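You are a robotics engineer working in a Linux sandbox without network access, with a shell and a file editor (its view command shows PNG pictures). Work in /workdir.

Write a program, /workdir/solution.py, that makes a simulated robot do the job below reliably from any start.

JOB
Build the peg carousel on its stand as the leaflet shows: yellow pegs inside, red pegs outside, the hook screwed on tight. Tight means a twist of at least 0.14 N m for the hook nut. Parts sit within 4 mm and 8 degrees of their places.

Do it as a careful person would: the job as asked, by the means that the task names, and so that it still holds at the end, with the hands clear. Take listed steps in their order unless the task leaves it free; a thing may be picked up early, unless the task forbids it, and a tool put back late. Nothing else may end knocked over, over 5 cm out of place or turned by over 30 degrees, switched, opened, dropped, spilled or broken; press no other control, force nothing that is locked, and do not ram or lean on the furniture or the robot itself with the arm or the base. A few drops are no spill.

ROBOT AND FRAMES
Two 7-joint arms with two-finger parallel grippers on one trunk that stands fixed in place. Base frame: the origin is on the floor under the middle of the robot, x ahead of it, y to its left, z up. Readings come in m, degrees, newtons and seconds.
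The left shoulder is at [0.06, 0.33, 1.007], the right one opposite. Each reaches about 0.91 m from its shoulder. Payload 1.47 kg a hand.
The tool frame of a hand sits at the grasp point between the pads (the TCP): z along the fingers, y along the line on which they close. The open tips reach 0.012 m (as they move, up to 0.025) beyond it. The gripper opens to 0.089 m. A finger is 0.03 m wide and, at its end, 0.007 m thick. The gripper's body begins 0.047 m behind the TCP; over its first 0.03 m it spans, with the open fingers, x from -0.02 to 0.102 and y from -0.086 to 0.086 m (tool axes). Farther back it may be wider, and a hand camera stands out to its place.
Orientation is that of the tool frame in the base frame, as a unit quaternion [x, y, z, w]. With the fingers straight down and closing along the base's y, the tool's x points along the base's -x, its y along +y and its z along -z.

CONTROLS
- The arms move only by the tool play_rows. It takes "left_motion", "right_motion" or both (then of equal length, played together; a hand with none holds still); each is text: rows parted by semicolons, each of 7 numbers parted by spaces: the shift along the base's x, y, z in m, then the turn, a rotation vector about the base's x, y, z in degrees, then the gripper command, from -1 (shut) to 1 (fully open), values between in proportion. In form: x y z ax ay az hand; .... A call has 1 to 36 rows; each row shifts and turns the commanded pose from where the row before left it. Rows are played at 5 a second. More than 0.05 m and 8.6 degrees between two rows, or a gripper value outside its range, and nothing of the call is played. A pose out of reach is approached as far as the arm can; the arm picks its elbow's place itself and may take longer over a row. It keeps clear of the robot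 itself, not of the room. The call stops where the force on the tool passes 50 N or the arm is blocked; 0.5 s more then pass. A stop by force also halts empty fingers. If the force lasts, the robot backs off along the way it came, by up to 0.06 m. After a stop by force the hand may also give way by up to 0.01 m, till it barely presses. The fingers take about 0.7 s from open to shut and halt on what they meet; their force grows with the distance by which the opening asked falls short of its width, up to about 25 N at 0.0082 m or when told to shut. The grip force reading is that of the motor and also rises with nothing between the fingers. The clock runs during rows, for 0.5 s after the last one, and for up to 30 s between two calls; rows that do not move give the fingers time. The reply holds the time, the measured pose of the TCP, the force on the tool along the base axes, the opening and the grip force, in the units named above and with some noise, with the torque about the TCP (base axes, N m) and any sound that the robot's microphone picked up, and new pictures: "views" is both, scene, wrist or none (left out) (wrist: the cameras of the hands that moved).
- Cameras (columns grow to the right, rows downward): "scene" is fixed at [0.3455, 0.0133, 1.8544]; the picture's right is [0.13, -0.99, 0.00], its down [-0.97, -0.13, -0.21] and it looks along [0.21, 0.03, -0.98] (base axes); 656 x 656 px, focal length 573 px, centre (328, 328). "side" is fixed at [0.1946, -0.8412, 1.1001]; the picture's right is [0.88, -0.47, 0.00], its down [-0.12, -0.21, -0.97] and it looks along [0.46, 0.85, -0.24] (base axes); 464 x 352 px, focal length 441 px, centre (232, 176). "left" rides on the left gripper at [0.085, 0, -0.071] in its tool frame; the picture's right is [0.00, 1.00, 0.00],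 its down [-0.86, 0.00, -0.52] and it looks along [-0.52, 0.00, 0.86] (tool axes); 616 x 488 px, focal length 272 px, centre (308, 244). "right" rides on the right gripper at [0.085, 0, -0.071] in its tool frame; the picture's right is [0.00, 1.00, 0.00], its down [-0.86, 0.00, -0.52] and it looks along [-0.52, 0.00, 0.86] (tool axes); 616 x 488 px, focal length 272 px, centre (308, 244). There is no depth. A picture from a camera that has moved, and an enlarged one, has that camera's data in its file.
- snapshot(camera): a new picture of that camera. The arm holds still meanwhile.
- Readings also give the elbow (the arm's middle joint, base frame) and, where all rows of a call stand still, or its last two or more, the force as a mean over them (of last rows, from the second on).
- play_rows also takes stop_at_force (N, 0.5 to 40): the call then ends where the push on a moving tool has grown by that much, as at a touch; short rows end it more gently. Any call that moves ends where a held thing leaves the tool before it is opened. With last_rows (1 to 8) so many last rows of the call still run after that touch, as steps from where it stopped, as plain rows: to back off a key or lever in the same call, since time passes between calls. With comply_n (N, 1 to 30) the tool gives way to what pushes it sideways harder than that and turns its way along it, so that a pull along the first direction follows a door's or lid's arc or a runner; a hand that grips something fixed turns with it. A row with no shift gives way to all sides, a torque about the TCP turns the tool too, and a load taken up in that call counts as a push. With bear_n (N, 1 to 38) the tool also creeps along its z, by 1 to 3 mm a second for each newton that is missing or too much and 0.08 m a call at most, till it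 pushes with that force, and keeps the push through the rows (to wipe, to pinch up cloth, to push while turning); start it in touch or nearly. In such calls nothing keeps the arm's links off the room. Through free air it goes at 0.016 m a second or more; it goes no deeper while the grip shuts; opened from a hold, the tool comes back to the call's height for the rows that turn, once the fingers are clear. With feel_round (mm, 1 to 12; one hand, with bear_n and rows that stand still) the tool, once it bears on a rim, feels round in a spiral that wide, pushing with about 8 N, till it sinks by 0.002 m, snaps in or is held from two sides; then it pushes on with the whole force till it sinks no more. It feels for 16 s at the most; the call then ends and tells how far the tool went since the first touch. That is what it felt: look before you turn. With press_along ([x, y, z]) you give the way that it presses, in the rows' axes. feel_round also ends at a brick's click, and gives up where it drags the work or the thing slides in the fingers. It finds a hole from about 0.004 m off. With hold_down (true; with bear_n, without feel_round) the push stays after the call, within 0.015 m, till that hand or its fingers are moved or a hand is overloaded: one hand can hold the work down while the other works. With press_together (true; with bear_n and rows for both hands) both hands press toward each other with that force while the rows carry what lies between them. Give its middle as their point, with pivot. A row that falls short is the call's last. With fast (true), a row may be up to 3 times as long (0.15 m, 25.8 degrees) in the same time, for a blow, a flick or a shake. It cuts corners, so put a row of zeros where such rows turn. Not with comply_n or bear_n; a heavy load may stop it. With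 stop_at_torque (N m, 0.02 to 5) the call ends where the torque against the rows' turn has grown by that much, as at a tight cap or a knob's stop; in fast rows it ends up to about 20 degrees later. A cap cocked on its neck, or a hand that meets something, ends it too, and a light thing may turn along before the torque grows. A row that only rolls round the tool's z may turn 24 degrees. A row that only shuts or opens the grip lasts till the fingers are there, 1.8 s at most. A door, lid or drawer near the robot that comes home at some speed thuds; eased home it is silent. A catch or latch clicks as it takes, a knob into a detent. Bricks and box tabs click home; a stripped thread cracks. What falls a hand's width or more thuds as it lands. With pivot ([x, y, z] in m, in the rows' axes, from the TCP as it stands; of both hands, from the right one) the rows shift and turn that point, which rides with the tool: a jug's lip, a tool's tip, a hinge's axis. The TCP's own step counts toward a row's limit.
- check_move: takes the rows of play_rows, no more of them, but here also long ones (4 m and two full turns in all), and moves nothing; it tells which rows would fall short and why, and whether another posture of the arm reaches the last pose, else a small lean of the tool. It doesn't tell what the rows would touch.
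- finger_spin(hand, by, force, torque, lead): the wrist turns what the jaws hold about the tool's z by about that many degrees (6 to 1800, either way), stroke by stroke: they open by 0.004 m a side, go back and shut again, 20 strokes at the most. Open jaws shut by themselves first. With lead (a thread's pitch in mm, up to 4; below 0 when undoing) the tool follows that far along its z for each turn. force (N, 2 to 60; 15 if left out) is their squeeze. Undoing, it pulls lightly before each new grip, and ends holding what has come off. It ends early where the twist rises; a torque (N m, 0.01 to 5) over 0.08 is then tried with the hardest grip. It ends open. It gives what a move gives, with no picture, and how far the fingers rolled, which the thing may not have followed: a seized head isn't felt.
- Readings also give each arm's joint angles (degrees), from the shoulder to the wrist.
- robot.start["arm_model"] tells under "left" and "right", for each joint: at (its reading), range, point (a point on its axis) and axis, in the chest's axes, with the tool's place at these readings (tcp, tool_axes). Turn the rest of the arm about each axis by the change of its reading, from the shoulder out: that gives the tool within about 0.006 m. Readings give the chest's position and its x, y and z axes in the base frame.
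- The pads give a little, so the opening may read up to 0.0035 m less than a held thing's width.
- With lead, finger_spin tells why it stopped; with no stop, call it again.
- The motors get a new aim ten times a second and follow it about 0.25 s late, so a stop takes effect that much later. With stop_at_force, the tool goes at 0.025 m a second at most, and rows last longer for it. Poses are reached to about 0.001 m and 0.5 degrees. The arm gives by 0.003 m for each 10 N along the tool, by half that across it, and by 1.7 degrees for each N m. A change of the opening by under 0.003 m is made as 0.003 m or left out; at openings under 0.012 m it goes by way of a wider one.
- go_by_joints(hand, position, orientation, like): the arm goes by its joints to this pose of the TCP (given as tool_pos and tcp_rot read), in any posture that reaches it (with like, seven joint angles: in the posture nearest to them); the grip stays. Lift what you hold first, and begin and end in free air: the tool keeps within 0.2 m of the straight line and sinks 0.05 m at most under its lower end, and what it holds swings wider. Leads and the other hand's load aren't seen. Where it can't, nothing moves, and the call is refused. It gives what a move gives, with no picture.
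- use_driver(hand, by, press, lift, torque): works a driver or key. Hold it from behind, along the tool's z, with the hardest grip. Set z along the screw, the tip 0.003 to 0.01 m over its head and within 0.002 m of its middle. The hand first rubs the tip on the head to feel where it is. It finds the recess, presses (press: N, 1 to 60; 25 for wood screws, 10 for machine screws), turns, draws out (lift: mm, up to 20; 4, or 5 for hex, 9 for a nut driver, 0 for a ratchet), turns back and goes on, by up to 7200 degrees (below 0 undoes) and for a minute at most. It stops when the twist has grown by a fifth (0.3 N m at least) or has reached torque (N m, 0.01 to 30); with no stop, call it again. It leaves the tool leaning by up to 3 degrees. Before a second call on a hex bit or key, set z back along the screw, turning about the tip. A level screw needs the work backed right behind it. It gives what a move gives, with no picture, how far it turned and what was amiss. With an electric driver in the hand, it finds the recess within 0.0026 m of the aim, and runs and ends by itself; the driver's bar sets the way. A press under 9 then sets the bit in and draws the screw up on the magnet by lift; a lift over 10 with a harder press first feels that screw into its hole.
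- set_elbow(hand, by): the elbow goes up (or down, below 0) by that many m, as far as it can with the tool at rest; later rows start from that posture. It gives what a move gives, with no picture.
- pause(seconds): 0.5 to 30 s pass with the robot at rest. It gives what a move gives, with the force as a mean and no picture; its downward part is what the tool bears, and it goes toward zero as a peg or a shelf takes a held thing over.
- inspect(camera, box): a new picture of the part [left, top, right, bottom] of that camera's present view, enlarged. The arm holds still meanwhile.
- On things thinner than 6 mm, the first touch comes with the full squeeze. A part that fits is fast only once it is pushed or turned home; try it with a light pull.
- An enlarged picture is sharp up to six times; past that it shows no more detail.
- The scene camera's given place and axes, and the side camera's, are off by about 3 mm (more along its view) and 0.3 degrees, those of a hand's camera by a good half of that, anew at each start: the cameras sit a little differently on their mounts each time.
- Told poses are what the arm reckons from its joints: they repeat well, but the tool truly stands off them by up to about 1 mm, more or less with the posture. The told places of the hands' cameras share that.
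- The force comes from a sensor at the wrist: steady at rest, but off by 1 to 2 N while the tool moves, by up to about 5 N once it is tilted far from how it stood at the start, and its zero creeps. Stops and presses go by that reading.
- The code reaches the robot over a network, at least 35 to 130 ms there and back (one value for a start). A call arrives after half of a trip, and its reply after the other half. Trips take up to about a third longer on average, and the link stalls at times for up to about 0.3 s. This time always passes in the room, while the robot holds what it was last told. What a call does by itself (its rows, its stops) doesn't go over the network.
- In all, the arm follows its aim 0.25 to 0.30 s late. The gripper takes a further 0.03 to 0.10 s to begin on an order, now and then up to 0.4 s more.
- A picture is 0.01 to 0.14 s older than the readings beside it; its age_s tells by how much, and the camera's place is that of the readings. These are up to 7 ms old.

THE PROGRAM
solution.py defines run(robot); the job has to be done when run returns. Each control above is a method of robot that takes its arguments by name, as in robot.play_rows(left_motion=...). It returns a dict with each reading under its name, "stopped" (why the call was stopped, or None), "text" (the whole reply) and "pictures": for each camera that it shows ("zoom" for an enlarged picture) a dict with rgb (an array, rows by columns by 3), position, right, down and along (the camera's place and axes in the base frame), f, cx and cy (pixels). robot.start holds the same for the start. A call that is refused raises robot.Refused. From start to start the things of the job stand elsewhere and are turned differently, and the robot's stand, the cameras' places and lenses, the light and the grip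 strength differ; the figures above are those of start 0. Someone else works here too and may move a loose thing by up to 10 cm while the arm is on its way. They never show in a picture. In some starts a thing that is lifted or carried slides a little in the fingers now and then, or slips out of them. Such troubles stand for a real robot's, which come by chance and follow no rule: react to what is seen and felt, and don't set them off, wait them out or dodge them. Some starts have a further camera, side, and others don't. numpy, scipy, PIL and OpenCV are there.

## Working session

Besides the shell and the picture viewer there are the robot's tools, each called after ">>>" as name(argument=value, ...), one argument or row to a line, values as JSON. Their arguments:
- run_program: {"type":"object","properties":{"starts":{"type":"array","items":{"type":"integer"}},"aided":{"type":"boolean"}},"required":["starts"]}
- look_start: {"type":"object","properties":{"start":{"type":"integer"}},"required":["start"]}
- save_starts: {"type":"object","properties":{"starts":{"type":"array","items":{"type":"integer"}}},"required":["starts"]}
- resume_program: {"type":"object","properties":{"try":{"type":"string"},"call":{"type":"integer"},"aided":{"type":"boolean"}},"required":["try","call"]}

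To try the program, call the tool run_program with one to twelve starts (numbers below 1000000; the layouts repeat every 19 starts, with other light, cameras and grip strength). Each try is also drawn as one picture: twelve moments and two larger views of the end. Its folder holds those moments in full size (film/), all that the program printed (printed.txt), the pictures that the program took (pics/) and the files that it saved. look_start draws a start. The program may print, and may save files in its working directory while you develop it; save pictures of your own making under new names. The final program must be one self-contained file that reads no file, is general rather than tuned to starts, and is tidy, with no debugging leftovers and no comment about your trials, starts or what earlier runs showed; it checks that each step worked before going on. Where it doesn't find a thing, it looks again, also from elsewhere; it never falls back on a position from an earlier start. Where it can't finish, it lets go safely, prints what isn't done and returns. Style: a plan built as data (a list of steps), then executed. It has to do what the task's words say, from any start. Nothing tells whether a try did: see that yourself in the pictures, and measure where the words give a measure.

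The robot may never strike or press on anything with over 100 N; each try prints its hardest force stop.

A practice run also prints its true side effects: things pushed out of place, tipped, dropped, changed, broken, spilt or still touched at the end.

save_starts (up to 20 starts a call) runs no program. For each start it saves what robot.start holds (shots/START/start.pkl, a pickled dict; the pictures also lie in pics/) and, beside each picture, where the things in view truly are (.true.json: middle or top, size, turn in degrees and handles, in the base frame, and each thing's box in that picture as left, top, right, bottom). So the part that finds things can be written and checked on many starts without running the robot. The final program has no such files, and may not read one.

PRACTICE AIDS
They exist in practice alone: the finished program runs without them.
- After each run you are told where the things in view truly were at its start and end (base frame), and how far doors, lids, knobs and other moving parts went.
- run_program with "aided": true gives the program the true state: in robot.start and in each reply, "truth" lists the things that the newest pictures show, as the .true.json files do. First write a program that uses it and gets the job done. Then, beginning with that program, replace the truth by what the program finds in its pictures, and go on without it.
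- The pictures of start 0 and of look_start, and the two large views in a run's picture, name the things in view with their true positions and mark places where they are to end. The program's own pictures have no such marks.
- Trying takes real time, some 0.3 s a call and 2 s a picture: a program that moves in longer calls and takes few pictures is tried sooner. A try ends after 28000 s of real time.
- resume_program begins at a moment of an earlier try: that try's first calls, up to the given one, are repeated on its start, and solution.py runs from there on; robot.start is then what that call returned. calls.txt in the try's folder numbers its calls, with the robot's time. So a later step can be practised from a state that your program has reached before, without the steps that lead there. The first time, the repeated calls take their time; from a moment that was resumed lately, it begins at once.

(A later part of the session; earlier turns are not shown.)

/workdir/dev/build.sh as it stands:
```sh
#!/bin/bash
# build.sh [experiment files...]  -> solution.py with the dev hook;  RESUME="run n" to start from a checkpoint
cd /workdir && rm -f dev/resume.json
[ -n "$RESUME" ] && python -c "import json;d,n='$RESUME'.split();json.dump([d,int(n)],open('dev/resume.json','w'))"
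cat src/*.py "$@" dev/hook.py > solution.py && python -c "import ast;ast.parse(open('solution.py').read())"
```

```bash
cd /workdir && cat src/80_job.py
```

```text
# ---------------------------------------------------------------- handling the parts

PITCH, TWIST, RING_PLAY, STROKE_END = 1.5 * MM, 0.25, 62, 110
HOME, DIP = 2.5 * MM, 8 * MM
TRIES = np.array([(0, 0), (0, 0), (0, 1.2), (0, -1.2), (1.4, 0), (-1.4, 0)]) * MM
ASIDES = np.array([(-40, 0), (0, 40), (0, -40), (0, 0), (-30, 30), (-30, -30)]) * MM
PUSHES = 4, 7, 11
KNACKS = ((0,), STRAIGHT_UP), ((0,), SLIDES), ((-7, 7, -14, 14), SLIDES)
CHANCE = np.random.default_rng(0)


class Job(Site):
    """Picks, passes and sets in the parts."""

    def whims(self, kind):
        """Chance costs for a station's grips that grow with the setbacks in a row, so that a new try differs."""
        return 0.5 * max(0, self.setbacks - 1) * (CHANCE.random() + CHANCE.random(len(kind.grips)))

    def pick_stations(self, parts, cants=(0,), slides=STRAIGHT_UP, clutter=None):
        stations = []
        for part in parts:
            around, shape = clutter or self.clutter(part), part.kind.shape
            least = min(around.spacing(shape, part.pose, 2 * MM), 2 * MM) - 0.5 * MM
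            free = [slide for slide in slides
                    if apart(around, [(shape, T) for T in way_out(part.pose, slide)], least if slide.any() else -1.5 * MM)]
            stations += [Station(hand, part, part.pose, around, self.whims(part.kind) + abs(cant) / 5, cant=cant, slides=free)
                         for hand in self.hands for cant in cants if free]
        return stations

    def seat_stations(self, seat):
        clutter = self.clutter()
        return [Station(hand, seat, raised(seat.pose @ twin, seat.kind.slack), clutter, self.whims(seat.kind))
                for hand in self.hands for twin in seat.kind.twins]

    def bare_spots(self, part):
        """Some places on the mat, clear of the carousel, where the part could lie; each with its cost."""
        future = [(seat.kind.shape, seat.pose) for seat in self.seats if not seat.part]
        taken = np.vstack([carry(T, shape.cloud)[:, :2] for shape, T in self.others(part) + future if shape is not MAT])
        spots = self.bench.grid(range(-120, 101, 20), range(-400, 401, 20))
        spots = spots[np.linalg.norm(spots[:, :2] - self.bench.hub[:2, 3], axis=1) > 0.175 + part.kind.shape.radius / 2]
        taken = np.vstack([taken, *(point[:2] + circle(0.04, 8) for point in self.missed)])
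        extent = np.linalg.norm((part.corners - part.middle)[:, :2], axis=1).max()
        free = np.minimum(cKDTree(taken).query(spots[:, :2])[0] - extent, 0.035)
        cost = 60 * (0.035 - free) + 2 * np.linalg.norm(spots - part.middle, axis=1) + 3 * ramp(spots[:, 0], 0.6, 0.9)
        cost += ramp(np.linalg.norm((spots - part.middle)[:, :2], axis=1), 0.05, 0.03)
        cost += ramp((MAT_HALF - abs(within(self.bench.mat, spots)[:, :2])).min(1) - extent, 0.05, 0)
        return [(spots[k], cost[k]) for k in np.argsort(cost)[:12:3]]

    def parking_stations(self, part, hands, attitude, grip=None):
        """Stations on bare stretches of the mat, for the part in this attitude or turned from it about the vertical."""
        clutter, attitude, stations = self.clutter(part), part.kind.shape.at_rest(attitude), []
        for (spot, cost), hand, yaw in itertools.product(self.bare_spots(part), hands, range(0, 360, 45)):
            R = turn(yaw) @ attitude
            at = pose(R, spot - R @ part.kind.shape.middle)
            lowest = carry(at, part.kind.shape.corners)[:, 2].min() - MM
            drop = max(0, lowest + 2 * MM - carry(at @ inverse(grip.pose), hand.shape.corners)[:, 2].min()) if grip else 0
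            at = raised(at, spot[2] - lowest + drop)
            if clutter.spacing(part.kind.shape, at, 4 * MM) >= 4 * MM:
                stations.append(Station(hand, part, at, clutter, cost + 100 * drop, grip and [grip]))
        return stations

    def plan(self, seats):
        """The best transfer of a loose part into one of these seats; hard seats get the first choice."""
        parts = [part for part in self.loose if part.kind is seats[0].kind]
        places = [self.seat_stations(seat) for seat in seats]
        return next(filter(None, (self.transfer(self.pick_stations(parts, *knack), places) for knack in KNACKS)), None)

    def transfer(self, picks, places):
        direct = [transfer for stations in places if picks and (transfer := direct_transfer(picks, stations))]
        best = max((t for t in direct if t.cost < 7), key=lambda t: t.cost, default=None)
        if best or not picks:
            return best
        spots = self.bench.grid([-90], (-110, 0, 110), (170, 220))
        passed = passed_transfer(picks, sum(places, []), self.airspace_ground(self.clutter()), spots)
        return min(direct + [passed] * bool(passed), key=lambda t: t.cost, default=None)

    def airspace_ground(self, clutter):
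        return Clutter(clutter.bodies, lambda points: self.bench.ground(points) + LOOSE_LAYER)

    def recognise(self, hand, part, prior, least=0):
        """Measures a part from nearby, if so much of it is in sight; it has to be about where it was."""
        views = hand.camera.look(part.corners, 0.006)
        found, leeway = fit(part.kind.shape, part.kind.colour, part.pose, views, self.others(part), prior=prior, doubt=0.1 * MM), 0.008
        if found.score < 0.7:
            wide = fit(part.kind.shape, part.kind.colour, part.pose, views, self.others(part), WIDE, prior / 16, doubt=0.1 * MM)
            if wide.sure and wide.score > max(0.7, found.score + 0.1) and not overlap(Part(part.kind, wide.pose), self.others(part)):
                found, leeway = wide, 0.015
        log("   refit", part.kind.name, "%.2f" % found.score, found.expected, tw(part.pose, found.pose)); shot("refit")
        if found.expected < least:
            return
        if found.score < 0.5 or np.linalg.norm(carry(found.pose, part.kind.shape.middle) - part.middle) > leeway:
            self.lose(part)
            raise Setback(f"the {part.kind.name} is not where it was")
        part.pose, part.score = found.pose, found.score

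    def close_in(self, hand, part, grip, tool, back):
        """Goes in on the part from the hover and shuts the fingers."""
        hover = hand.tool
        try:
            if not hand.move(shifted(tool, back * 0.055), shifted(tool, back * 0.035), step=0.012):
                hand.play([shifted(tool, back * d * MM) for d in (*range(30, 0, -5), 2, 0)], stop_at_force=7)
            if np.linalg.norm(hand.tool[:3, 3] - tool[:3, 3]) > 3 * MM:
                raise Setback(f"the fingers were stopped short of the {part.kind.name}")
            hand.seize(part, grip)
        except Setback:
            hand.move(shifted(tool, back * 0.055), hover, step=0.012)
            self.lose(part)
            raise

    def pick(self, hold):
        """Takes up a loose part, after a close look at it and at what the fingers will pass."""
        hand, part, lying = hold.hand, hold.station.target, stiffness((2 * MM, 2 * MM, 0.8 * MM), (1, 1, 3))
        self.retire(hand.other)
        self.go(hand, shifted(hold.tool, hold.back * hold.far), hold.opening * MM)
        self.recognise(hand, part, lying)
        for other in self.loose * (self.setbacks < 3):
            passed = [(gripper_shape(hold.opening), shifted(hold.tool, hold.back * d)) for d in (0, 0.025)]
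            if other is not part and not apart(Clutter([other.body], None), passed, 7 * MM):
                self.recognise(hand, other, lying, 80)
        hold = Station(hand, part, part.pose, self.clutter(part), 0, [hold.grip], hold.station.cant, hold.station.slides).hold(0)
        if not hold:
            raise Setback(f"the fingers have no room at the {part.kind.name}")
        if abs(hold.opening * MM - hand.asked) > 2.5 * MM:
            hand.play([], hold.opening * MM)
        self.close_in(hand, part, hold.grip, hold.tool, hold.back)
        self.loose.remove(part)
        if hold.slide.any():
            hand.move(shifted(hand.tool, UP * 2 * MM), shifted(hand.tool, hold.slide), step=0.005)
        hand.withdraw(UP)
        return hand

    def measure_load(self, hand, views):
        """Finds how the part now sits between the pads; returns how far its corners have moved.

        Where only its gripped end is in sight, neither a turn nor a slide along the line of sight can be told.
        """
        part, before, pads = hand.load, hand.load.corners, hand.tool @ pose(None, UP * 0.018)
        slope = np.linalg.inv(twist_map(pads, part.pose[:3, 3]))
        far = sum((np.linalg.norm(visible_edges(*part.body, view, (), 1)[0] - pads[:3, 3], axis=1) > 0.025).sum() for view in views)
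        best = None
        for shift, degrees, reaches in ((3 * MM, 5, (3, 2, 1, 0, 0, 0)), (10 * MM, 25, WIDE)):
            prior = slope.T @ stiffness((shift, 0.4 * MM, shift), (0.8, degrees, 0.8) if far > 25 else 0.05) @ slope
            found = fit(part.kind.shape, part.kind.colour, part.pose, views, self.others(), reaches, prior, doubt=0.1 * MM)
            best = found if not best or found.score > best.score + 0.1 else best
            if best.score > 0.7:
                break
        part.score = best.score
        _FITS.append((part.kind.shape, best, ())); log("   far", far, best.expected)
        if best.score < 0.35:
            raise Setback(f"the {part.kind.name} cannot be made out in the fingers")
        sight = unit(pads[:3, 3] - views[0].eye) * (far <= 25)
        part.pose = shifted(best.pose, sight * (sight @ (part.pose - best.pose)[:3, 3]))
        hand.grip = inverse(hand.tool) @ part.pose
        return np.linalg.norm(part.corners - before, axis=1).max()

    def measure_from_aside(self, hand):
        """Has the other hand's camera look how the part sits in the fingers."""
        other, part, across = hand.other, hand.load, hand.tool[:3, 1]
        side = across * np.sign(across @ (other.rest[:3, 3] - part.middle))
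        goal = other.vantage(part.middle, unit(side + 0.7 * UP), 0.24, self.airspace(other))
        if goal is None:
            raise Setback(f"the {part.kind.name} cannot be looked at from aside")
        try:
            self.go(other, goal, FULL_OPENING)
            return self.measure_load(hand, other.camera.look(part.corners, 0.02))
        finally:
            self.retire(other)

    def hand_over(self, giver, step):
        taker, part = step.taker, giver.load
        self.go(giver, step.pose @ inverse(giver.grip))
        if self.measure_load(giver, giver.camera.look(part.corners)) > 4 * MM:
            giver.move(step.pose @ inverse(giver.grip))
        tool = part.pose @ inverse(step.grip.pose)
        self.go(taker, tool @ pose(None, -UP * HOVER), (step.grip.width + PASS_PLAY) * MM)
        self.recognise(taker, part, stiffness(1.2 * MM, 1))
        self.close_in(taker, part, step.grip, part.pose @ inverse(step.grip.pose), -tool[:3, 2])
        giver.release(round(giver.reading("opening") / MM) + PASS_PLAY)
        giver.move(giver.tool @ pose(None, -UP * HOVER), step=0.012)
        self.retire(giver)
        return taker

    def let_go(self, hand, hold):
        hand.release(hold.opening)
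        hand.withdraw(hold.back, hold.far)

    def sight_host(self, hand, host, views):
        """The host's pose as the hand's camera has it; where the load hides it, the hand steps aside to look."""
        above, clutter, fits = raised(hand.tool, 0.03), self.clutter(), [self.sight(host, views, [hand.load.body])]
        for look in (shifted(above, above[:3, :2] @ aside * (1, 1, 0)) for aside in ASIDES):
            path = sweep(above, look, step=0.008)
            if not fits[-1].sure and hand.reaches([above, *path]).all() and all(hand.room(clutter, T).min() > 6 * MM for T in path):
                hand.move(above)
                hand.move(look)
                fits.append(self.sight(host, hand.camera.look(host.outline, 0.005), [hand.load.body]))
                hand.move(above)
        best = max(fits, key=lambda f: (f.sure, f.expected))
        if best.score > 0.5 and best.expected > 12:
            return best.pose
        if host.kind is ARMS or best.expected >= 35:
            raise Setback(f"the {host.kind.name} is not where it was")
        return host.pose

    def line_up(self, hand, seat, twin, height):
        """Holds the part so high over its seat, as the hand's camera has both; returns the seat's pose."""
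        part, host = hand.load, seat.host.part
        for _ in range(3):
            views = hand.camera.look(np.vstack([part.corners, host.outline]), 0.005)
            try:
                moved = self.measure_load(hand, views)
            except Setback:
                moved = self.measure_from_aside(hand)
            goal = self.sight_host(hand, host, views) @ seat.offset @ twin
            if self.clutter().spacing(hand.shape, raised(goal, seat.kind.slack) @ inverse(hand.grip), MM) < -MM:
                raise Setback(f"the {part.kind.name} has turned too far in the fingers")
            hand.home_in(raised(goal, height) @ inverse(hand.grip))
            if moved < 5 * MM:
                return goal
        raise Setback(f"the {part.kind.name} does not stay put in the fingers")

    def lower(self, hand, goal, down_to, step, force=3.5):
        """Lowers the held part toward a pose until it touches and stays in touch; returns the height that is left."""
        free = hand.reading("contact_force")
        for _ in range(3):
            height = (hand.load.pose - goal)[2, 3]
            steps = np.linspace(height, down_to, 2 + int(abs(height - down_to) / step))[1:]
            stopped = hand.play([raised(goal, z) @ inverse(hand.grip) for z in steps], stop_at_force=force)
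            if not stopped or np.linalg.norm(hand.reading("contact_force") - free) > 1.2:
                break
        return (hand.load.pose - goal)[2, 3]

    def insert(self, hand, seat, goal):
        """Lowers an arm into its slot and tells whether it entered; if not, takes it up again."""
        start = hand.tool
        if 4 * MM < self.lower(hand, goal, -0.5 * MM, 2 * MM) < seat.kind.entry - 2.5 * MM:
            self.lower(hand, goal, -0.5 * MM, 2 * MM, force=7)
        with suppress(Setback):
            self.measure_load(hand, hand.camera.look(hand.load.corners))
        beside, proud, askew = seat.misfit(hand.load.pose, goal)
        log("   inserted: beside %.1f proud %.1f askew %.1f" % (beside * 1e3, proud * 1e3, askew))
        if proud > 7 * MM or beside > 4 * MM:
            hand.move(raised(start, 0.005), step=0.012)
            return False
        hand.load.pose = raised(goal, proud)
        return True

    def hang(self, hand, seat, goal):
        """Lowers a peg into its hole as far as it goes freely and tells whether it entered; if not, takes it up again.

        The light carousel would tip under a peg that misses rather than stop it, so it is watched on the way.
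        """
        start, mouth, before = hand.tool, goal[:3, 3], self.glance(hand)
        lever = np.linalg.norm(mouth - self.hub.part.pose[:3, 3]) - 0.02
< truncated lines 256-299 >
...      if stopped or forces[-1] > max(push, forces[0] + 2):
                break
        log("   press", end * 1e3, [((h.tool - T)[2, 3] * 1e3).round(1).item() for h, T in tools.items()], np.round(forces, 1))
        travel(end, PRESS_HOVER)
        return presser

    def settle(self, hand, seat):
        """Presses a part in its seat, harder each time, until it is seen to be home; an arm may be so without."""
        proud = self.check(hand, seat)
        for push in PUSHES:
            if proud > HOME or seat.kind is not ARMS and push == PUSHES[0]:
                counter = [] if seat.kind is ARMS else [self.arm_end(self.arm_seats.index(seat.host) + 3)]
                proud = self.check(self.press(push, (seat.part, carry(seat.pose, seat.kind.crown)), *counter), seat)
        if proud > HOME + MM:
            raise Setback(f"a {seat.kind.name} does not go home")
        seat.part.pose, seat.home = pose(turn(heading(seat.part.pose[:, 0])), seat.pose[:3, 3]), True

    def level(self):
        """Looks how the carousel sits on its stand and, while it is tipped, presses its high side down."""
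        if not all(seat.part for seat in self.arm_seats):
            return
        for azimuth, hand in itertools.product((150, 110, 180), self.hands):
            hub = self.hub.part.pose
            found = self.sight_carousel(hand) if self.watch(hand, hub[:3, 3], azimuth, 45, 0.3) else None
            if found is not None:
                if lean(found[:3, 2]) < 2:
                    return self.follow(self.hub.part, found)
                self.follow(self.hub.part, pose(found[:3, :3], hub[:3, 3]))
                highest = np.argmax([(found @ slot)[2, 3] for slot in SLOTS])
                self.press(PUSHES[0], self.arm_end(highest), self.arm_end(highest + 3))
        raise Setback("the carousel does not sit level on its stand")

    def start_thread(self, hand, seat, goal):
        """Turns the hook onto the stud and tries it with a light pull; tells whether it holds."""
        hook, start = hand.load, hand.tool
        touch = raised(goal, self.lower(hand, goal, 5 * MM, 1.2 * MM))
        angles = np.arange(0, ROLL - hand.reading("joint angles")[6], 7.5)
        path = [touch @ pose(turn(-angle)) @ inverse(hand.grip) for angle in angles]
        hand.play(path[:np.append(hand.reaches(path, 0), False).argmin()], bear_n=3, stop_at_torque=0.15)
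        if self.comes_along(hand):
            return True
        hand.move(raised(hand.tool, (start - hand.tool)[2, 3]))
        self.go(hand, start)
        return False

    def comes_along(self, hand):
        """Whether the carousel rises with the hook when that is lifted a little; if so, it is set back."""
        low, before = hand.tool, self.glance(hand)
        for _ in range(4):
            if (hand.tool - low)[2, 3] < 3 * MM:
                hand.play([raised(hand.tool, d * MM) for d in (1, 2, 3)])
        if self.moved_share(before, self.glance(hand), raised(self.hub.part.pose, (hand.tool - low)[2, 3])) < 0.3:
            return False
        self.lower(hand, low @ hand.grip, -MM, 1.2 * MM)
        return True

    def tighten(self):
        """Screws the hook down by its ring, half a turn at a time, until it takes the full twist."""
        seat = self.groups["the stud"][0]
        if seat.home:
            return
        hook, nominal = seat.part, next(grip for grip in HOOKS.grips if seating_cost(HOOKS, grip) == 0)
        above = pose(facing(0), hook.pose[:3, 3] + UP * inverse(nominal.pose)[2, 3])
        hand = min(self.hands, key=lambda hand: hand.chain.solve(above[None], 0)[1][0])
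        base = hand.chain.solve(above[None], 0)[0][0, 6]

        def at(roll):
            return pose(facing(base - roll), hook.pose[:3, 3] + UP * inverse(nominal.pose)[2, 3])

        def ring_roll(least):
            return (base - heading(hook.pose[:, 0]) - least) % 180 + least

        self.retire(hand.other)
        self.go(hand, hand.drawn_in(raised(at(ring_roll(-ROLL)), 0.03)), RING_PLAY * MM)
        self.check(hand, seat)
        hook.pose = pose(turn(heading(hook.pose[:, 0])), hook.pose[:3, 3])
        roll = ring_roll(-ROLL - 10)
        self.go(hand, hand.drawn_in(raised(at(roll), 0.03)), RING_PLAY * MM)
        hand.move(at(roll), step=0.012, stop_at_force=8)
        for _ in range(20):
            zero = hand.reading("torque")[2]
            hand.play([], 0.0)
            if not 5 * MM < hand.reading("opening") < 11 * MM:
                hand.release(RING_PLAY)
                hand.withdraw(UP)
                raise Setback("the fingers have missed the hook's ring")
            tight = self.stroke(hand, at, roll, zero)
            turned = (base - heading(hand.tool[:, 0]) - roll + 20) % 360 - 20
            log("   stroke", round(roll), round(turned), hand.reading("contact_force"), hand.reading("torque"))
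            hook.pose = raised(hook.pose, -PITCH * turned / 360) @ pose(turn(-turned))
            hand.release(RING_PLAY)
            if tight:
                break
            roll += turned - 180
            hand.play([at(angle) for angle in np.linspace(roll + 180, roll, 10)] + [at(roll)])
        hand.withdraw(UP)
        if self.check(hand, seat) > 4 * MM or not tight:
            raise Setback("the hook does not come down tight")
        seat.home = True

    def stroke(self, hand, at, roll, zero):
        """Turns the gripped hook from this roll of the wrist as far as it goes; tells whether it came tight."""
        first, last = roll, STROKE_END

        def threaded(angle):
            return raised(at(angle), -PITCH * (angle - first) / 360)

        while roll < last - 10:
            angles = np.linspace(roll, last, 2 + int((last - roll) / 7.6))[1:]
            if not hand.play([threaded(angle) for angle in angles], stop_at_torque=0.1):
                return False
            roll += (heading(at(roll)[:, 0]) - heading(hand.tool[:, 0]) + 20) % 360 - 20
            for _ in range(10):
                roll += 1
                hand.play([hand.tool @ pose(turn(1))])
                log("   twist", hand.reading("torque")[2] - zero)
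                if hand.reading("torque")[2] - zero > TWIST:
                    return True
        return False

    def set_in(self, hand, hold):
        seat, part = hold.station.target, hand.load
        twin = inverse(seat.pose) @ raised(hold.station.pose, -seat.kind.slack)
        height = seat.kind.entry + 0.007
        self.go(hand, raised(seat.pose @ twin, height + 0.002) @ inverse(hand.grip))
        for attempt, aside in enumerate(TRIES):
            if attempt == 1:
                with suppress(Setback):
                    self.measure_from_aside(hand)
            goal = shifted(self.line_up(hand, seat, twin, height), seat.pose[:3, :2] @ aside)
            hand.home_in(raised(goal, seat.kind.entry + 3 * MM) @ inverse(hand.grip))
            if {ARMS: self.insert, HOOKS: self.start_thread}.get(seat.kind, self.hang)(hand, seat, goal):
                break
        else:
            raise Setback(f"the {part.kind.name} does not go into its place")
        seat.part = part
        self.let_go(hand, hold)
        if seat.kind is not HOOKS:
            self.settle(hand, seat)

    def sight_seated(self, hand, seat):
        """Measures a part in its seat, as the hand's camera has both; tells whether it is seen to be there."""
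        part, host = seat.part, seat.host.part
        views = hand.camera.look(np.vstack([part.corners, host.outline]), 0.008)
        seen = self.sight(host, views, [])
        place, play = (seen.pose @ seat.offset, 0.5 * MM) if seen.sure else (seat.pose, 1.5 * MM)
        fits = [fit(part.kind.shape, part.kind.colour, pose(part.pose[:3, :3], place[:3, 3] + UP * height * MM), views, self.others(part),
                    WIDE[3 + seen.sure:], stiffness((play, play, 4 * MM), 2), doubt=0.1 * MM) for height in (0, 5, 10, 15)]
        best = max(fits, key=lambda f: f.score)
        beside, proud, askew = seat.misfit(best.pose, place)
        log("   check", part.kind.name, [round(f.score, 2) for f in fits], best.expected, "beside %.1f proud %.1f askew %.1f" % (beside * 1e3, proud * 1e3, askew))
        shot("check")
        if best.score < 0.4 or best.expected < 20 or beside > 5 * MM or askew > 12:
            return False
        part.pose = seat.pose @ inverse(place) @ best.pose
        return True

    def check(self, hand, seat):
        """Makes sure that a part is in its seat, if need be from other sides; returns how far it stands proud."""
        part, nearest = seat.part, self.rig.hands["left" if seat.pose[1, 3] > 0 else "right"]
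        if hand and self.sight_seated(hand, seat) or any(
                self.watch(looker, part.middle, azimuth, 55, 0.2) and self.sight_seated(looker, seat)
                for looker, azimuth in ((nearest, 130), (nearest, 60), (nearest.other, 150))):
            return seat.misfit(part.pose)[1]
        seat.part, seat.home = None, False
        self.lose(part)
        raise Setback(f"the {part.kind.name} is not in its place")

    def set_down(self, hand, hold):
        part = hand.load
        self.go(hand, raised(hold.station.pose, 0.04) @ inverse(hand.grip))
        with suppress(Setback):
            self.measure_load(hand, hand.camera.look(part.corners))
        hand.move(raised(hold.station.pose, 0.03) @ inverse(hand.grip))
        if self.lower(hand, hold.station.pose, -1.5 * MM, 3 * MM) > 6 * MM:
            self.missed.append(part.middle)
            hand.withdraw(UP)
            raise Setback(f"something lies where the {part.kind.name} was to be set down")
        self.let_go(hand, hold)
        self.loose.append(part)
        if not self.refit(part, hand.camera.look(part.corners), (4, 3, 2, 1, 0, 0, 0), prior=stiffness(2 * MM, 3)):
            self.lose(part)

    def put_away(self, hand):
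        """Sets the held part down on the mat: upright if it nearly is, else with the fingers pointing down."""
        part = hand.load
        grip = Grip(hand.grip, round(hand.reading("opening") / MM))
        attitudes = [turn(heading(part.pose[:, 0]))] * bool(lean(part.pose[:3, 2]) < 40)
        for attitude in attitudes + [facing(0, pitch) @ hand.grip[:3, :3] for pitch in (0, 25)]:
            for hold in best_holds(self.parking_stations(part, [hand], attitude, grip), 1):
                return self.set_down(hand, hold)
        spot = min(self.bare_spots(part), key=lambda option: option[1] - side_of(hand.name) * 5 * option[0][1])[0]
        self.go(hand, hand.drawn_in(pose(facing(0), spot + UP * 0.17)))
        hand.play([raised(hand.tool, -d) for d in np.arange(0.005, 0.17, 0.005)], stop_at_force=4)
        hand.release(grip.width + 14)
        self.lose(part)
        hand.withdraw(UP)

    def park(self, part):
        """Moves a loose part out of the way; tells whether there was a way to."""
        places = self.parking_stations(part, self.hands, part.pose[:3, :3])
        for knack in KNACKS:
            if transfer := direct_transfer(self.pick_stations([part], *knack), places):
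                self.set_down(self.pick(transfer.pick), transfer.place)
                if part not in self.loose:
                    self.survey()
                return True
        return False

    def shadowed(self, part):
        """Whether the finished carousel would keep the hands from the part."""
        if np.linalg.norm((part.middle - self.bench.hub[:3, 3])[:2]) > 0.25:
            return False
        finished = self.bench.clutter([(seat.kind.shape, seat.pose) for seat in self.seats])
        with_it, without = (best_holds(self.pick_stations([part], clutter=clutter), 1) for clutter in (finished, self.bench.clutter()))
        return bool(without) and (not with_it or with_it[0].cost > without[0].cost + 1.0)

    def make_room(self):
        waiting = [part for part in self.loose if self.shadowed(part)]
        for part in waiting * 2:
            if self.shadowed(part):
                self.park(part)

    def balancing(self, group):
        """The group's free seats whose filling leaves the carousel lopsided by one part at the most."""
        ways = {seat: units((seat.pose - self.bench.hub)[:2, 3]) for seat in self.groups[group]}
        weight = sum(way for seat, way in ways.items() if seat.part)
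        tilts = {seat: np.linalg.norm(weight + way) for seat, way in ways.items() if not seat.part}
        return [seat for seat, tilt in tilts.items() if tilt < max(1.2, min(tilts.values()) + 0.1)]

    def free(self, kind):
        """Moves a part of the kind, or else a neighbour of one, to where there is more room."""
        own = [part for part in self.loose if part.kind is kind]
        near = [part for part in self.loose if part not in own and own
                and cKDTree(part.outline).query(np.vstack([other.outline for other in own]))[0].min() < 0.05]
        if not any(map(self.park, sorted(own + near, key=lambda part: CHANCE.random() + 0.7 * (part in near)))):
            raise Setback(f"no {kind.name} is within reach")

    def fill(self, group):
        """Brings a part into each seat of the group, after a look at where the loose parts lie by now."""
        if not all(seat.part for seat in self.groups[group]):
            self.survey()
            self.make_room()
        for seat in self.groups[group]:
            if seat.part and not seat.home and seat.kind is not HOOKS:
                self.settle(None, seat)
        moved = 0
        while seats := [seat for seat in self.groups[group] if not seat.part]:
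            transfer = self.plan(self.balancing(group)) or self.plan(seats)
            if transfer:
                hand = self.pick(transfer.pick)
                for step in transfer.passes:
                    hand = self.hand_over(hand, step)
                self.set_in(hand, transfer.place)
                self.setbacks = 0
            elif (moved := moved + 1) > 4:
                raise Setback(f"no {seats[0].kind.name} can be brought to {group}")
            else:
                self.free(seats[0].kind)

    def look_over(self):
        """With the hands clear, makes sure from above that every part is in its place."""
        for hand in self.hands:
            self.retire(hand)
        views = self.rig.scene.look(self.spokes)
        for seat in self.seats:
            seat.part.pose = pose(seat.part.pose[:3, :3], seat.pose[:3, 3])
            if not self.refit(seat.part, views, (5, 4, 3, 2, 1, 0, 0, 0), prior=stiffness(MM, (0.3, 0.3, 2))):
                seat.home = self.check(None, seat) < 3.5 * MM
        for hand in self.hands:
            self.retire(hand)
        if not all(seat.home for seat in self.seats):
            raise Setback("a part has come loose")

    def empty_hands(self):
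        """Sets down whatever is held and takes the hands away."""
        for hand in sorted(self.hands, key=lambda hand: hand.load is not None):
            if hand.load:
                self.put_away(hand)
            self.retire(hand)
```

```bash
cd /workdir && dev/build.sh && ls -la solution.py && cat dev/hook.py && sed -n 250,302p src/80_job.py
```

```text
-rw-r--r-- 1 agent agent 136024 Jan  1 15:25 solution.py


# ======== dev only
import pickle as _pk, time as _tm, sys as _sys, os as _os, json as _js, traceback as _tb
np.set_printoptions(precision=4,suppress=True,linewidth=170)
_LOG=None
def log(*a):
    global _LOG
    if _LOG is None: _LOG=open('diag.txt','w')
    print('[%d %.0f]'%(REC.n,REC.t),*a,file=_LOG,flush=True)
class _Rec:
    def __init__(s,r,start,n):
        s.r=r;s.start=start;s.Refused=r.Refused;s.f=open('log.pk','wb');s.n=n;s.t=0;s.t0=_tm.time();s.w('start',{},start)
    def w(s,name,k,rep):
        rep={a:b for a,b in rep.items() if a!='truth'};s.t=rep.get('t',s.t)
        if name!='start' and 'pictures' in rep: rep['pictures']={c:dict(p,rgb=cv2.imencode('.jpg',p['rgb'],[1,97,cv2.IMWRITE_JPEG_SAMPLING_FACTOR,cv2.IMWRITE_JPEG_SAMPLING_FACTOR_444])[1]) for c,p in rep['pictures'].items()}
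        _pk.dump((s.n,name,k,rep,_tm.time()-s.t0),s.f);s.f.flush();s.n+=1
    def __getattr__(s,name):
        def f(**k):
            try: rep=getattr(s.r,name)(**k)
            except s.Refused as e: log('REFUSED',name,e);raise
            s.w(name,k,rep)
            if rep.get('stopped'): log('   stop:',str(rep['stopped'])[:150])
            snd=[l for l in rep.get('text','').split('\n') if 'sound' in l.lower() or 'heard' in l.lower()]
            if snd: log('   sound:',snd)
            return rep
        return f
def ypr(T): return np.round(Rotation.from_matrix(T[:3,:3]).as_euler('ZYX',degrees=True),1)
def tw(A,B): return (np.r_[(inverse(A)@B)[:3,3]*1e3,np.degrees(Rotation.from_matrix(A[:3,:3].T@B[:3,:3]).as_rotvec())]).round(1)
def show(h): return '%s %s ax%s f%d p%d op%d lean%.0f c%.1f%s'%(h.hand.name[0],np.round(h.grip.family[0]).astype(int).tolist(),np.argmax(np.abs(h.grip.family[1])),h.grip.family[2],h.grip.family[3],h.opening-h.grip.width,lean(-(h.station.pose@inverse(h.grip.pose))[:3,2]),h.cost,' far%d'%(h.far*1e3)*(h.far>HOVER)+' slide%s'%(h.slide[:2]*1e3).round()*bool(h.slide.any()))
def _cams(j): return [j.rig.scene]+[h.camera for h in j.hands]
def _pt(p): return p and (p.kind.name,p.pose,p.score)
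def save(j,tag):
    if not j.hub.part: return
    _os.makedirs('ck',exist_ok=True)
    _pk.dump(dict(hubpart=j.hub.part.pose,hub=j.bench.hub,mat=j.bench.mat,mounts=[(c.mount.offset,c.mount.grey) for c in _cams(j)],loose=[_pt(p) for p in j.loose],seats=[_pt(s.part) for s in j.seats],home=[s.home for s in j.seats],
        hands=[(h.asked,_pt(h.load),h.grip) for h in j.hands],missed=j.missed,tag=tag,extra={k:v for k,v in vars(j).items() if isinstance(v,(int,float,bool))}),open('ck/%d.pk'%(REC.n-1),'wb'));log('CK',REC.n-1,tag)
def restore(j,c):
    K={k.name:k for k in KINDS};P=lambda t:t and Part(K[t[0]],*t[1:])
    j.bench=Bench(c['hub'],c['mat']);j.hub.part=Part(HUBS,c.get('hubpart',c['hub']@pose(turn(-4))));j.loose=[P(t) for t in c['loose']];j.missed[:]=c['missed'];vars(j).update(c['extra'])
    for s,t,h in zip(j.seats,c['seats'],c.get('home') or map(bool,c['seats'])): s.part,s.home=P(t),h
    for cam,(o,g) in zip(_cams(j),c['mounts']): cam.mount.offset,cam.mount.grey=o,g
    for h,(a,p,g) in zip(j.hands,c['hands']): h.asked,h.load,h.grip=a,P(p),g
def _wrap(cls,name,before=None,after=None):
    f=getattr(cls,name,None)
    if f is None: return
    def g(s,*a,**k):
        x=before(s,*a) if before else None
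        try: r=f(s,*a,**k)
        except Setback as e:
            if not hasattr(e,'seen'): e.seen=1;log('SETBACK in',name,':',e)
            raise
        if after: after(s,x,r,*a)
        return r
    setattr(cls,name,g)
_fit=fit;_FITS=[];_NF=[0]
def fit(*a,**k):
    f=_fit(*a,**k);_FITS[:]=_FITS[-3:]+[(a[0],f,a[4] if len(a)>4 else k.get('others',()))];return f
def shot(tag,n=1):
    _os.makedirs('fits',exist_ok=True);items=_FITS[-n:]
    for v in dict.fromkeys(s.view for _,f,_ in items for s in f.sightings):
        im=v.rgb[...,::-1].astype('u1').copy()
        for shape,f,others in items:
            for s in f.sightings:
                if s.view is v:
                    w,nn,o=visible_edges(shape,s.pose,v,others,1)
                    for p,k in zip(v.project(w)[0],o): cv2.circle(im,tuple(((p-.5)*16).astype(int)),12,(0,255,0) if k else (255,0,255),-1,cv2.LINE_AA,4)
        cv2.putText(im,'%d %s '%(REC.n-1,tag)+' '.join('%.2f'%f.score for _,f,_ in items),(5,18),0,.6,(255,255,255),2)
        _NF[0]+=1;cv2.imwrite('fits/%04d_%s_%d.jpg'%(REC.n-1,tag,_NF[0]),im);break
def _refit(s,x,r,part,views,*a):
    if len(views)<3: log('   refit',part.kind.name,'%.2f'%part.score,_FITS[-1][1].expected,tw(x,_FITS[-1][1].pose));shot('refit')
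def _instrument():
    _wrap(Job,'find_bench',None,lambda s,x,r:(log('bench',s.bench.hub[:3,3],ypr(s.bench.hub),(s.bench.mat-s.bench.hub)[:3,3]),save(s,'bench')))
    _wrap(Job,'survey',None,lambda s,x,r,*a:(log('survey',*[k.name+str(sorted(round(p.score*100) for p in s.loose if p.kind is k)) for k in KINDS]),save(s,'survey')))
    _wrap(Job,'look_around',lambda s,p:log('   look around',p.round(3)))
    _wrap(Job,'plan',lambda s,*a:_tm.time(),lambda s,x,r,*a:log('plan',r and (r.pick.station.target.kind.name,r.pick.station.pose[:3,3].round(3),ypr(r.pick.station.pose).round(),show(r.pick),'->',round(heading((r.place.station.pose-s.bench.hub)[:3,3])),show(r.place),[round(q.cost,1) for q in r.passes]),'%.1fs'%(_tm.time()-x)))
    _wrap(Job,'park',lambda s,p,*a:log('park',p.kind.name,p.pose[:3,3].round(3)),lambda s,x,r,*a:save(s,'parked %s'%r))
    _wrap(Job,'refit',lambda s,p,*a:p.pose,_refit)
    _wrap(Job,'close_in',None,lambda s,x,r,h,*a:log('   seized %.1f'%(h.reading('opening')*1e3),h.reading('contact_force'),h.reading('grasp_force')))
    _wrap(Job,'pick');_wrap(Job,'recognise');_wrap(Job,'go');_wrap(Job,'set_down')
    _wrap(Job,'hand_over',lambda s,*a:log('  pass'),lambda s,x,r,*a:save(s,'passed'))
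    _wrap(Job,'measure_load',lambda s,h,v:h.grip,lambda s,x,r,h,v:(log('   in hand %.2f'%h.load.score,(twist_between(x,h.grip)*[1e3,1e3,1e3,57,57,57]).round(1)),shot('hand')))
    _wrap(Job,'line_up',lambda s,h,seat,twin,*a:seat.pose@twin,lambda s,x,r,h,*a:(log('   lined up %.2f'%_FITS[-1][1].score,tw(x,r),'left',tw(r,h.load.pose)),shot('line',2)))
    _wrap(Job,'lower',lambda s,h,*a:h.reading('contact_force'),lambda s,x,r,h,*a:log('   lowered, left %.1f'%(r*1e3),(h.reading('contact_force')-x).round(1),h.reading('torque')))
    _wrap(Job,'set_in',None,lambda s,x,r,*a:save(s,'set in'))
    _wrap(Job,'put_away',lambda s,*a:log('put away'));_wrap(Job,'free',lambda s,*a:log('free'));_wrap(Job,'fill');_wrap(Job,'settle',None,lambda s,x,r,*a:AIDED and log('   TRUE',truth(s)));_wrap(Job,'hang',None,lambda s,x,r,*a:AIDED and log('   TRUE',r,truth(s)))
    for n in ('tighten','level','look_over'): _wrap(Job,n,lambda s,*a,n=n:log(n),lambda s,x,r,*a,n=n:save(s,n))
def truth(j):
    t=j.rig.call('snapshot',camera='scene').get('truth') or []
    if sum('arm' in x['name'] and x['centre'][2]>.8 for x in t)<3: return None
    hub=j.bench.hub[:3,3];P=np.array([x['centre'] for x in t if 'arm' in x['name'] and x['centre'][2]>.785])
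    c=np.linalg.lstsq(np.c_[P[:,:2]-hub[:2],np.ones(len(P))],P[:,2],rcond=None)[0]
    out=[]
    for x in t:
        if 'peg' in x['name'] and x['centre'][2]>.79:
            p=np.array(x['centre']);out.append(round(float(p[2]+.0195-.016-np.r_[p[:2]-hub[:2],1]@c)*1e3,1))
    return 'tilt %.1f z %.1f n%d'%(np.degrees(np.hypot(*c[:2])),(c[2]-.815)*1e3,len(P)),'gap',out
_run=run;_NAMES={f:n for c in (Site,Job) for n,f in vars(c).items() if callable(f)}
def run(robot):
    global REC,AIDED
    AIDED='truth' in robot.start
    _instrument();PLAN[:]=[(a,getattr(Job,_NAMES[f]),*b) for a,f,*b in PLAN];start,n=robot.start,0
    if _os.path.exists('/workdir/dev/resume.json'):
        d,n=_js.load(open('/workdir/dev/resume.json'));first=_pk.load(open('/workdir/runs/%s/log.pk'%d,'rb'))[3]
        start={**first,**{k:v for k,v in robot.start.items() if k!='pictures'}};c=_pk.load(open('/workdir/runs/%s/ck/%d.pk'%(d,n),'rb'));init=Job.__init__
        def again(s,r): init(s,r);restore(s,c)
        Job.__init__=again
    REC=_Rec(robot,start,n)
    try: _run(REC)
    except Exception: log(_tb.format_exc());raise
    finally: print('real %.0f s, cpu %.0f s, calls %d'%(_tm.time()-REC.t0,_tm.process_time(),REC.n))
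        """Lowers a peg into its hole as far as it goes freely and tells whether it entered; if not, takes it up again.

        The light carousel would tip under a peg that misses rather than stop it, so it is watched on the way.
        """
        start, mouth, before = hand.tool, goal[:3, 3], self.glance(hand)
        lever = np.linalg.norm(mouth - self.hub.part.pose[:3, 3]) - 0.02
        for upper, lower in itertools.pairwise((seat.kind.entry, seat.kind.entry - DIP, seat.kind.slack + 2 * MM)):
            left, after = self.lower(hand, goal, lower, 2 * MM), self.glance(hand)
            tipped = self.tipped(mouth, np.degrees((upper - left) / lever))
            if left > lower + 0.6 * DIP or self.moved_share(before, after, tipped) > 0.3:
                hand.move(start, step=0.012)
                return False
            before = after
        hand.load.pose = raised(goal, left)
        return True

    def arm_end(self, number):
        """What is uppermost at the outer end of an arm, and the point where it can be held down."""
        arm, hole = self.arm_seats[number % 6], self.groups["the outer holes"][number % 6]
        return (hole.part, carry(hole.pose, hole.kind.crown)) if hole.part else (arm.part, carry(arm.pose, (0.093, 0, 0.012)))

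    def press(self, push, *targets):
        """Presses a part at a point with the shut fingertips, with this push and clearly more than the drag of its fit.

        With a second target, the other hand holds that down meanwhile, so that the carousel cannot tip.
        Returns the hand that has pressed.
        """
        parts, points = zip(*targets)
        tools = pressing_poses(self.hands, points, self.clutter(*parts))
        if not tools:
            raise Setback(f"the fingers cannot get at the {parts[0].kind.name} to press it")
        presser = next(iter(tools))

        def poses(z):
            return {hand: raised(tool, z if hand is presser else max(z - PRESS_HOVER / 2, min(z / 2, 0))) for hand, tool in tools.items()}

        def travel(start, end, **options):
            path = [poses(z) for z in np.linspace(start, end, 2 + int(abs(end - start) / (3 * MM)))[1:]]
            motions = {f"{hand.name}_motion": ";".join(hand.rows([step[hand] for step in path])) for hand in tools}
            return self.rig.call("play_rows", **motions, **options)["stopped"]

        hovers = sorted(poses(PRESS_HOVER).items(), key=lambda item: np.linalg.norm((item[0].tool - item[1])[:3, 3]))
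        self.retire(hovers[0][0].other)
        for hand, hover in hovers:
            self.go(hand, hover, 0.0)
        zero, forces = presser.reading("contact_force")[2], []
        for start, end in itertools.pairwise((PRESS_HOVER, *np.arange(-1, -18, -2) * MM)):
            stopped = travel(start, end, stop_at_force=20)
            forces.append(presser.reading("contact_force")[2] - zero)
            if stopped or forces[-1] > max(push, forces[0] + 2):
                break
        log("   press", end * 1e3, [((h.tool - T)[2, 3] * 1e3).round(1).item() for h, T in tools.items()], np.round(forces, 1))
        travel(end, PRESS_HOVER)
```

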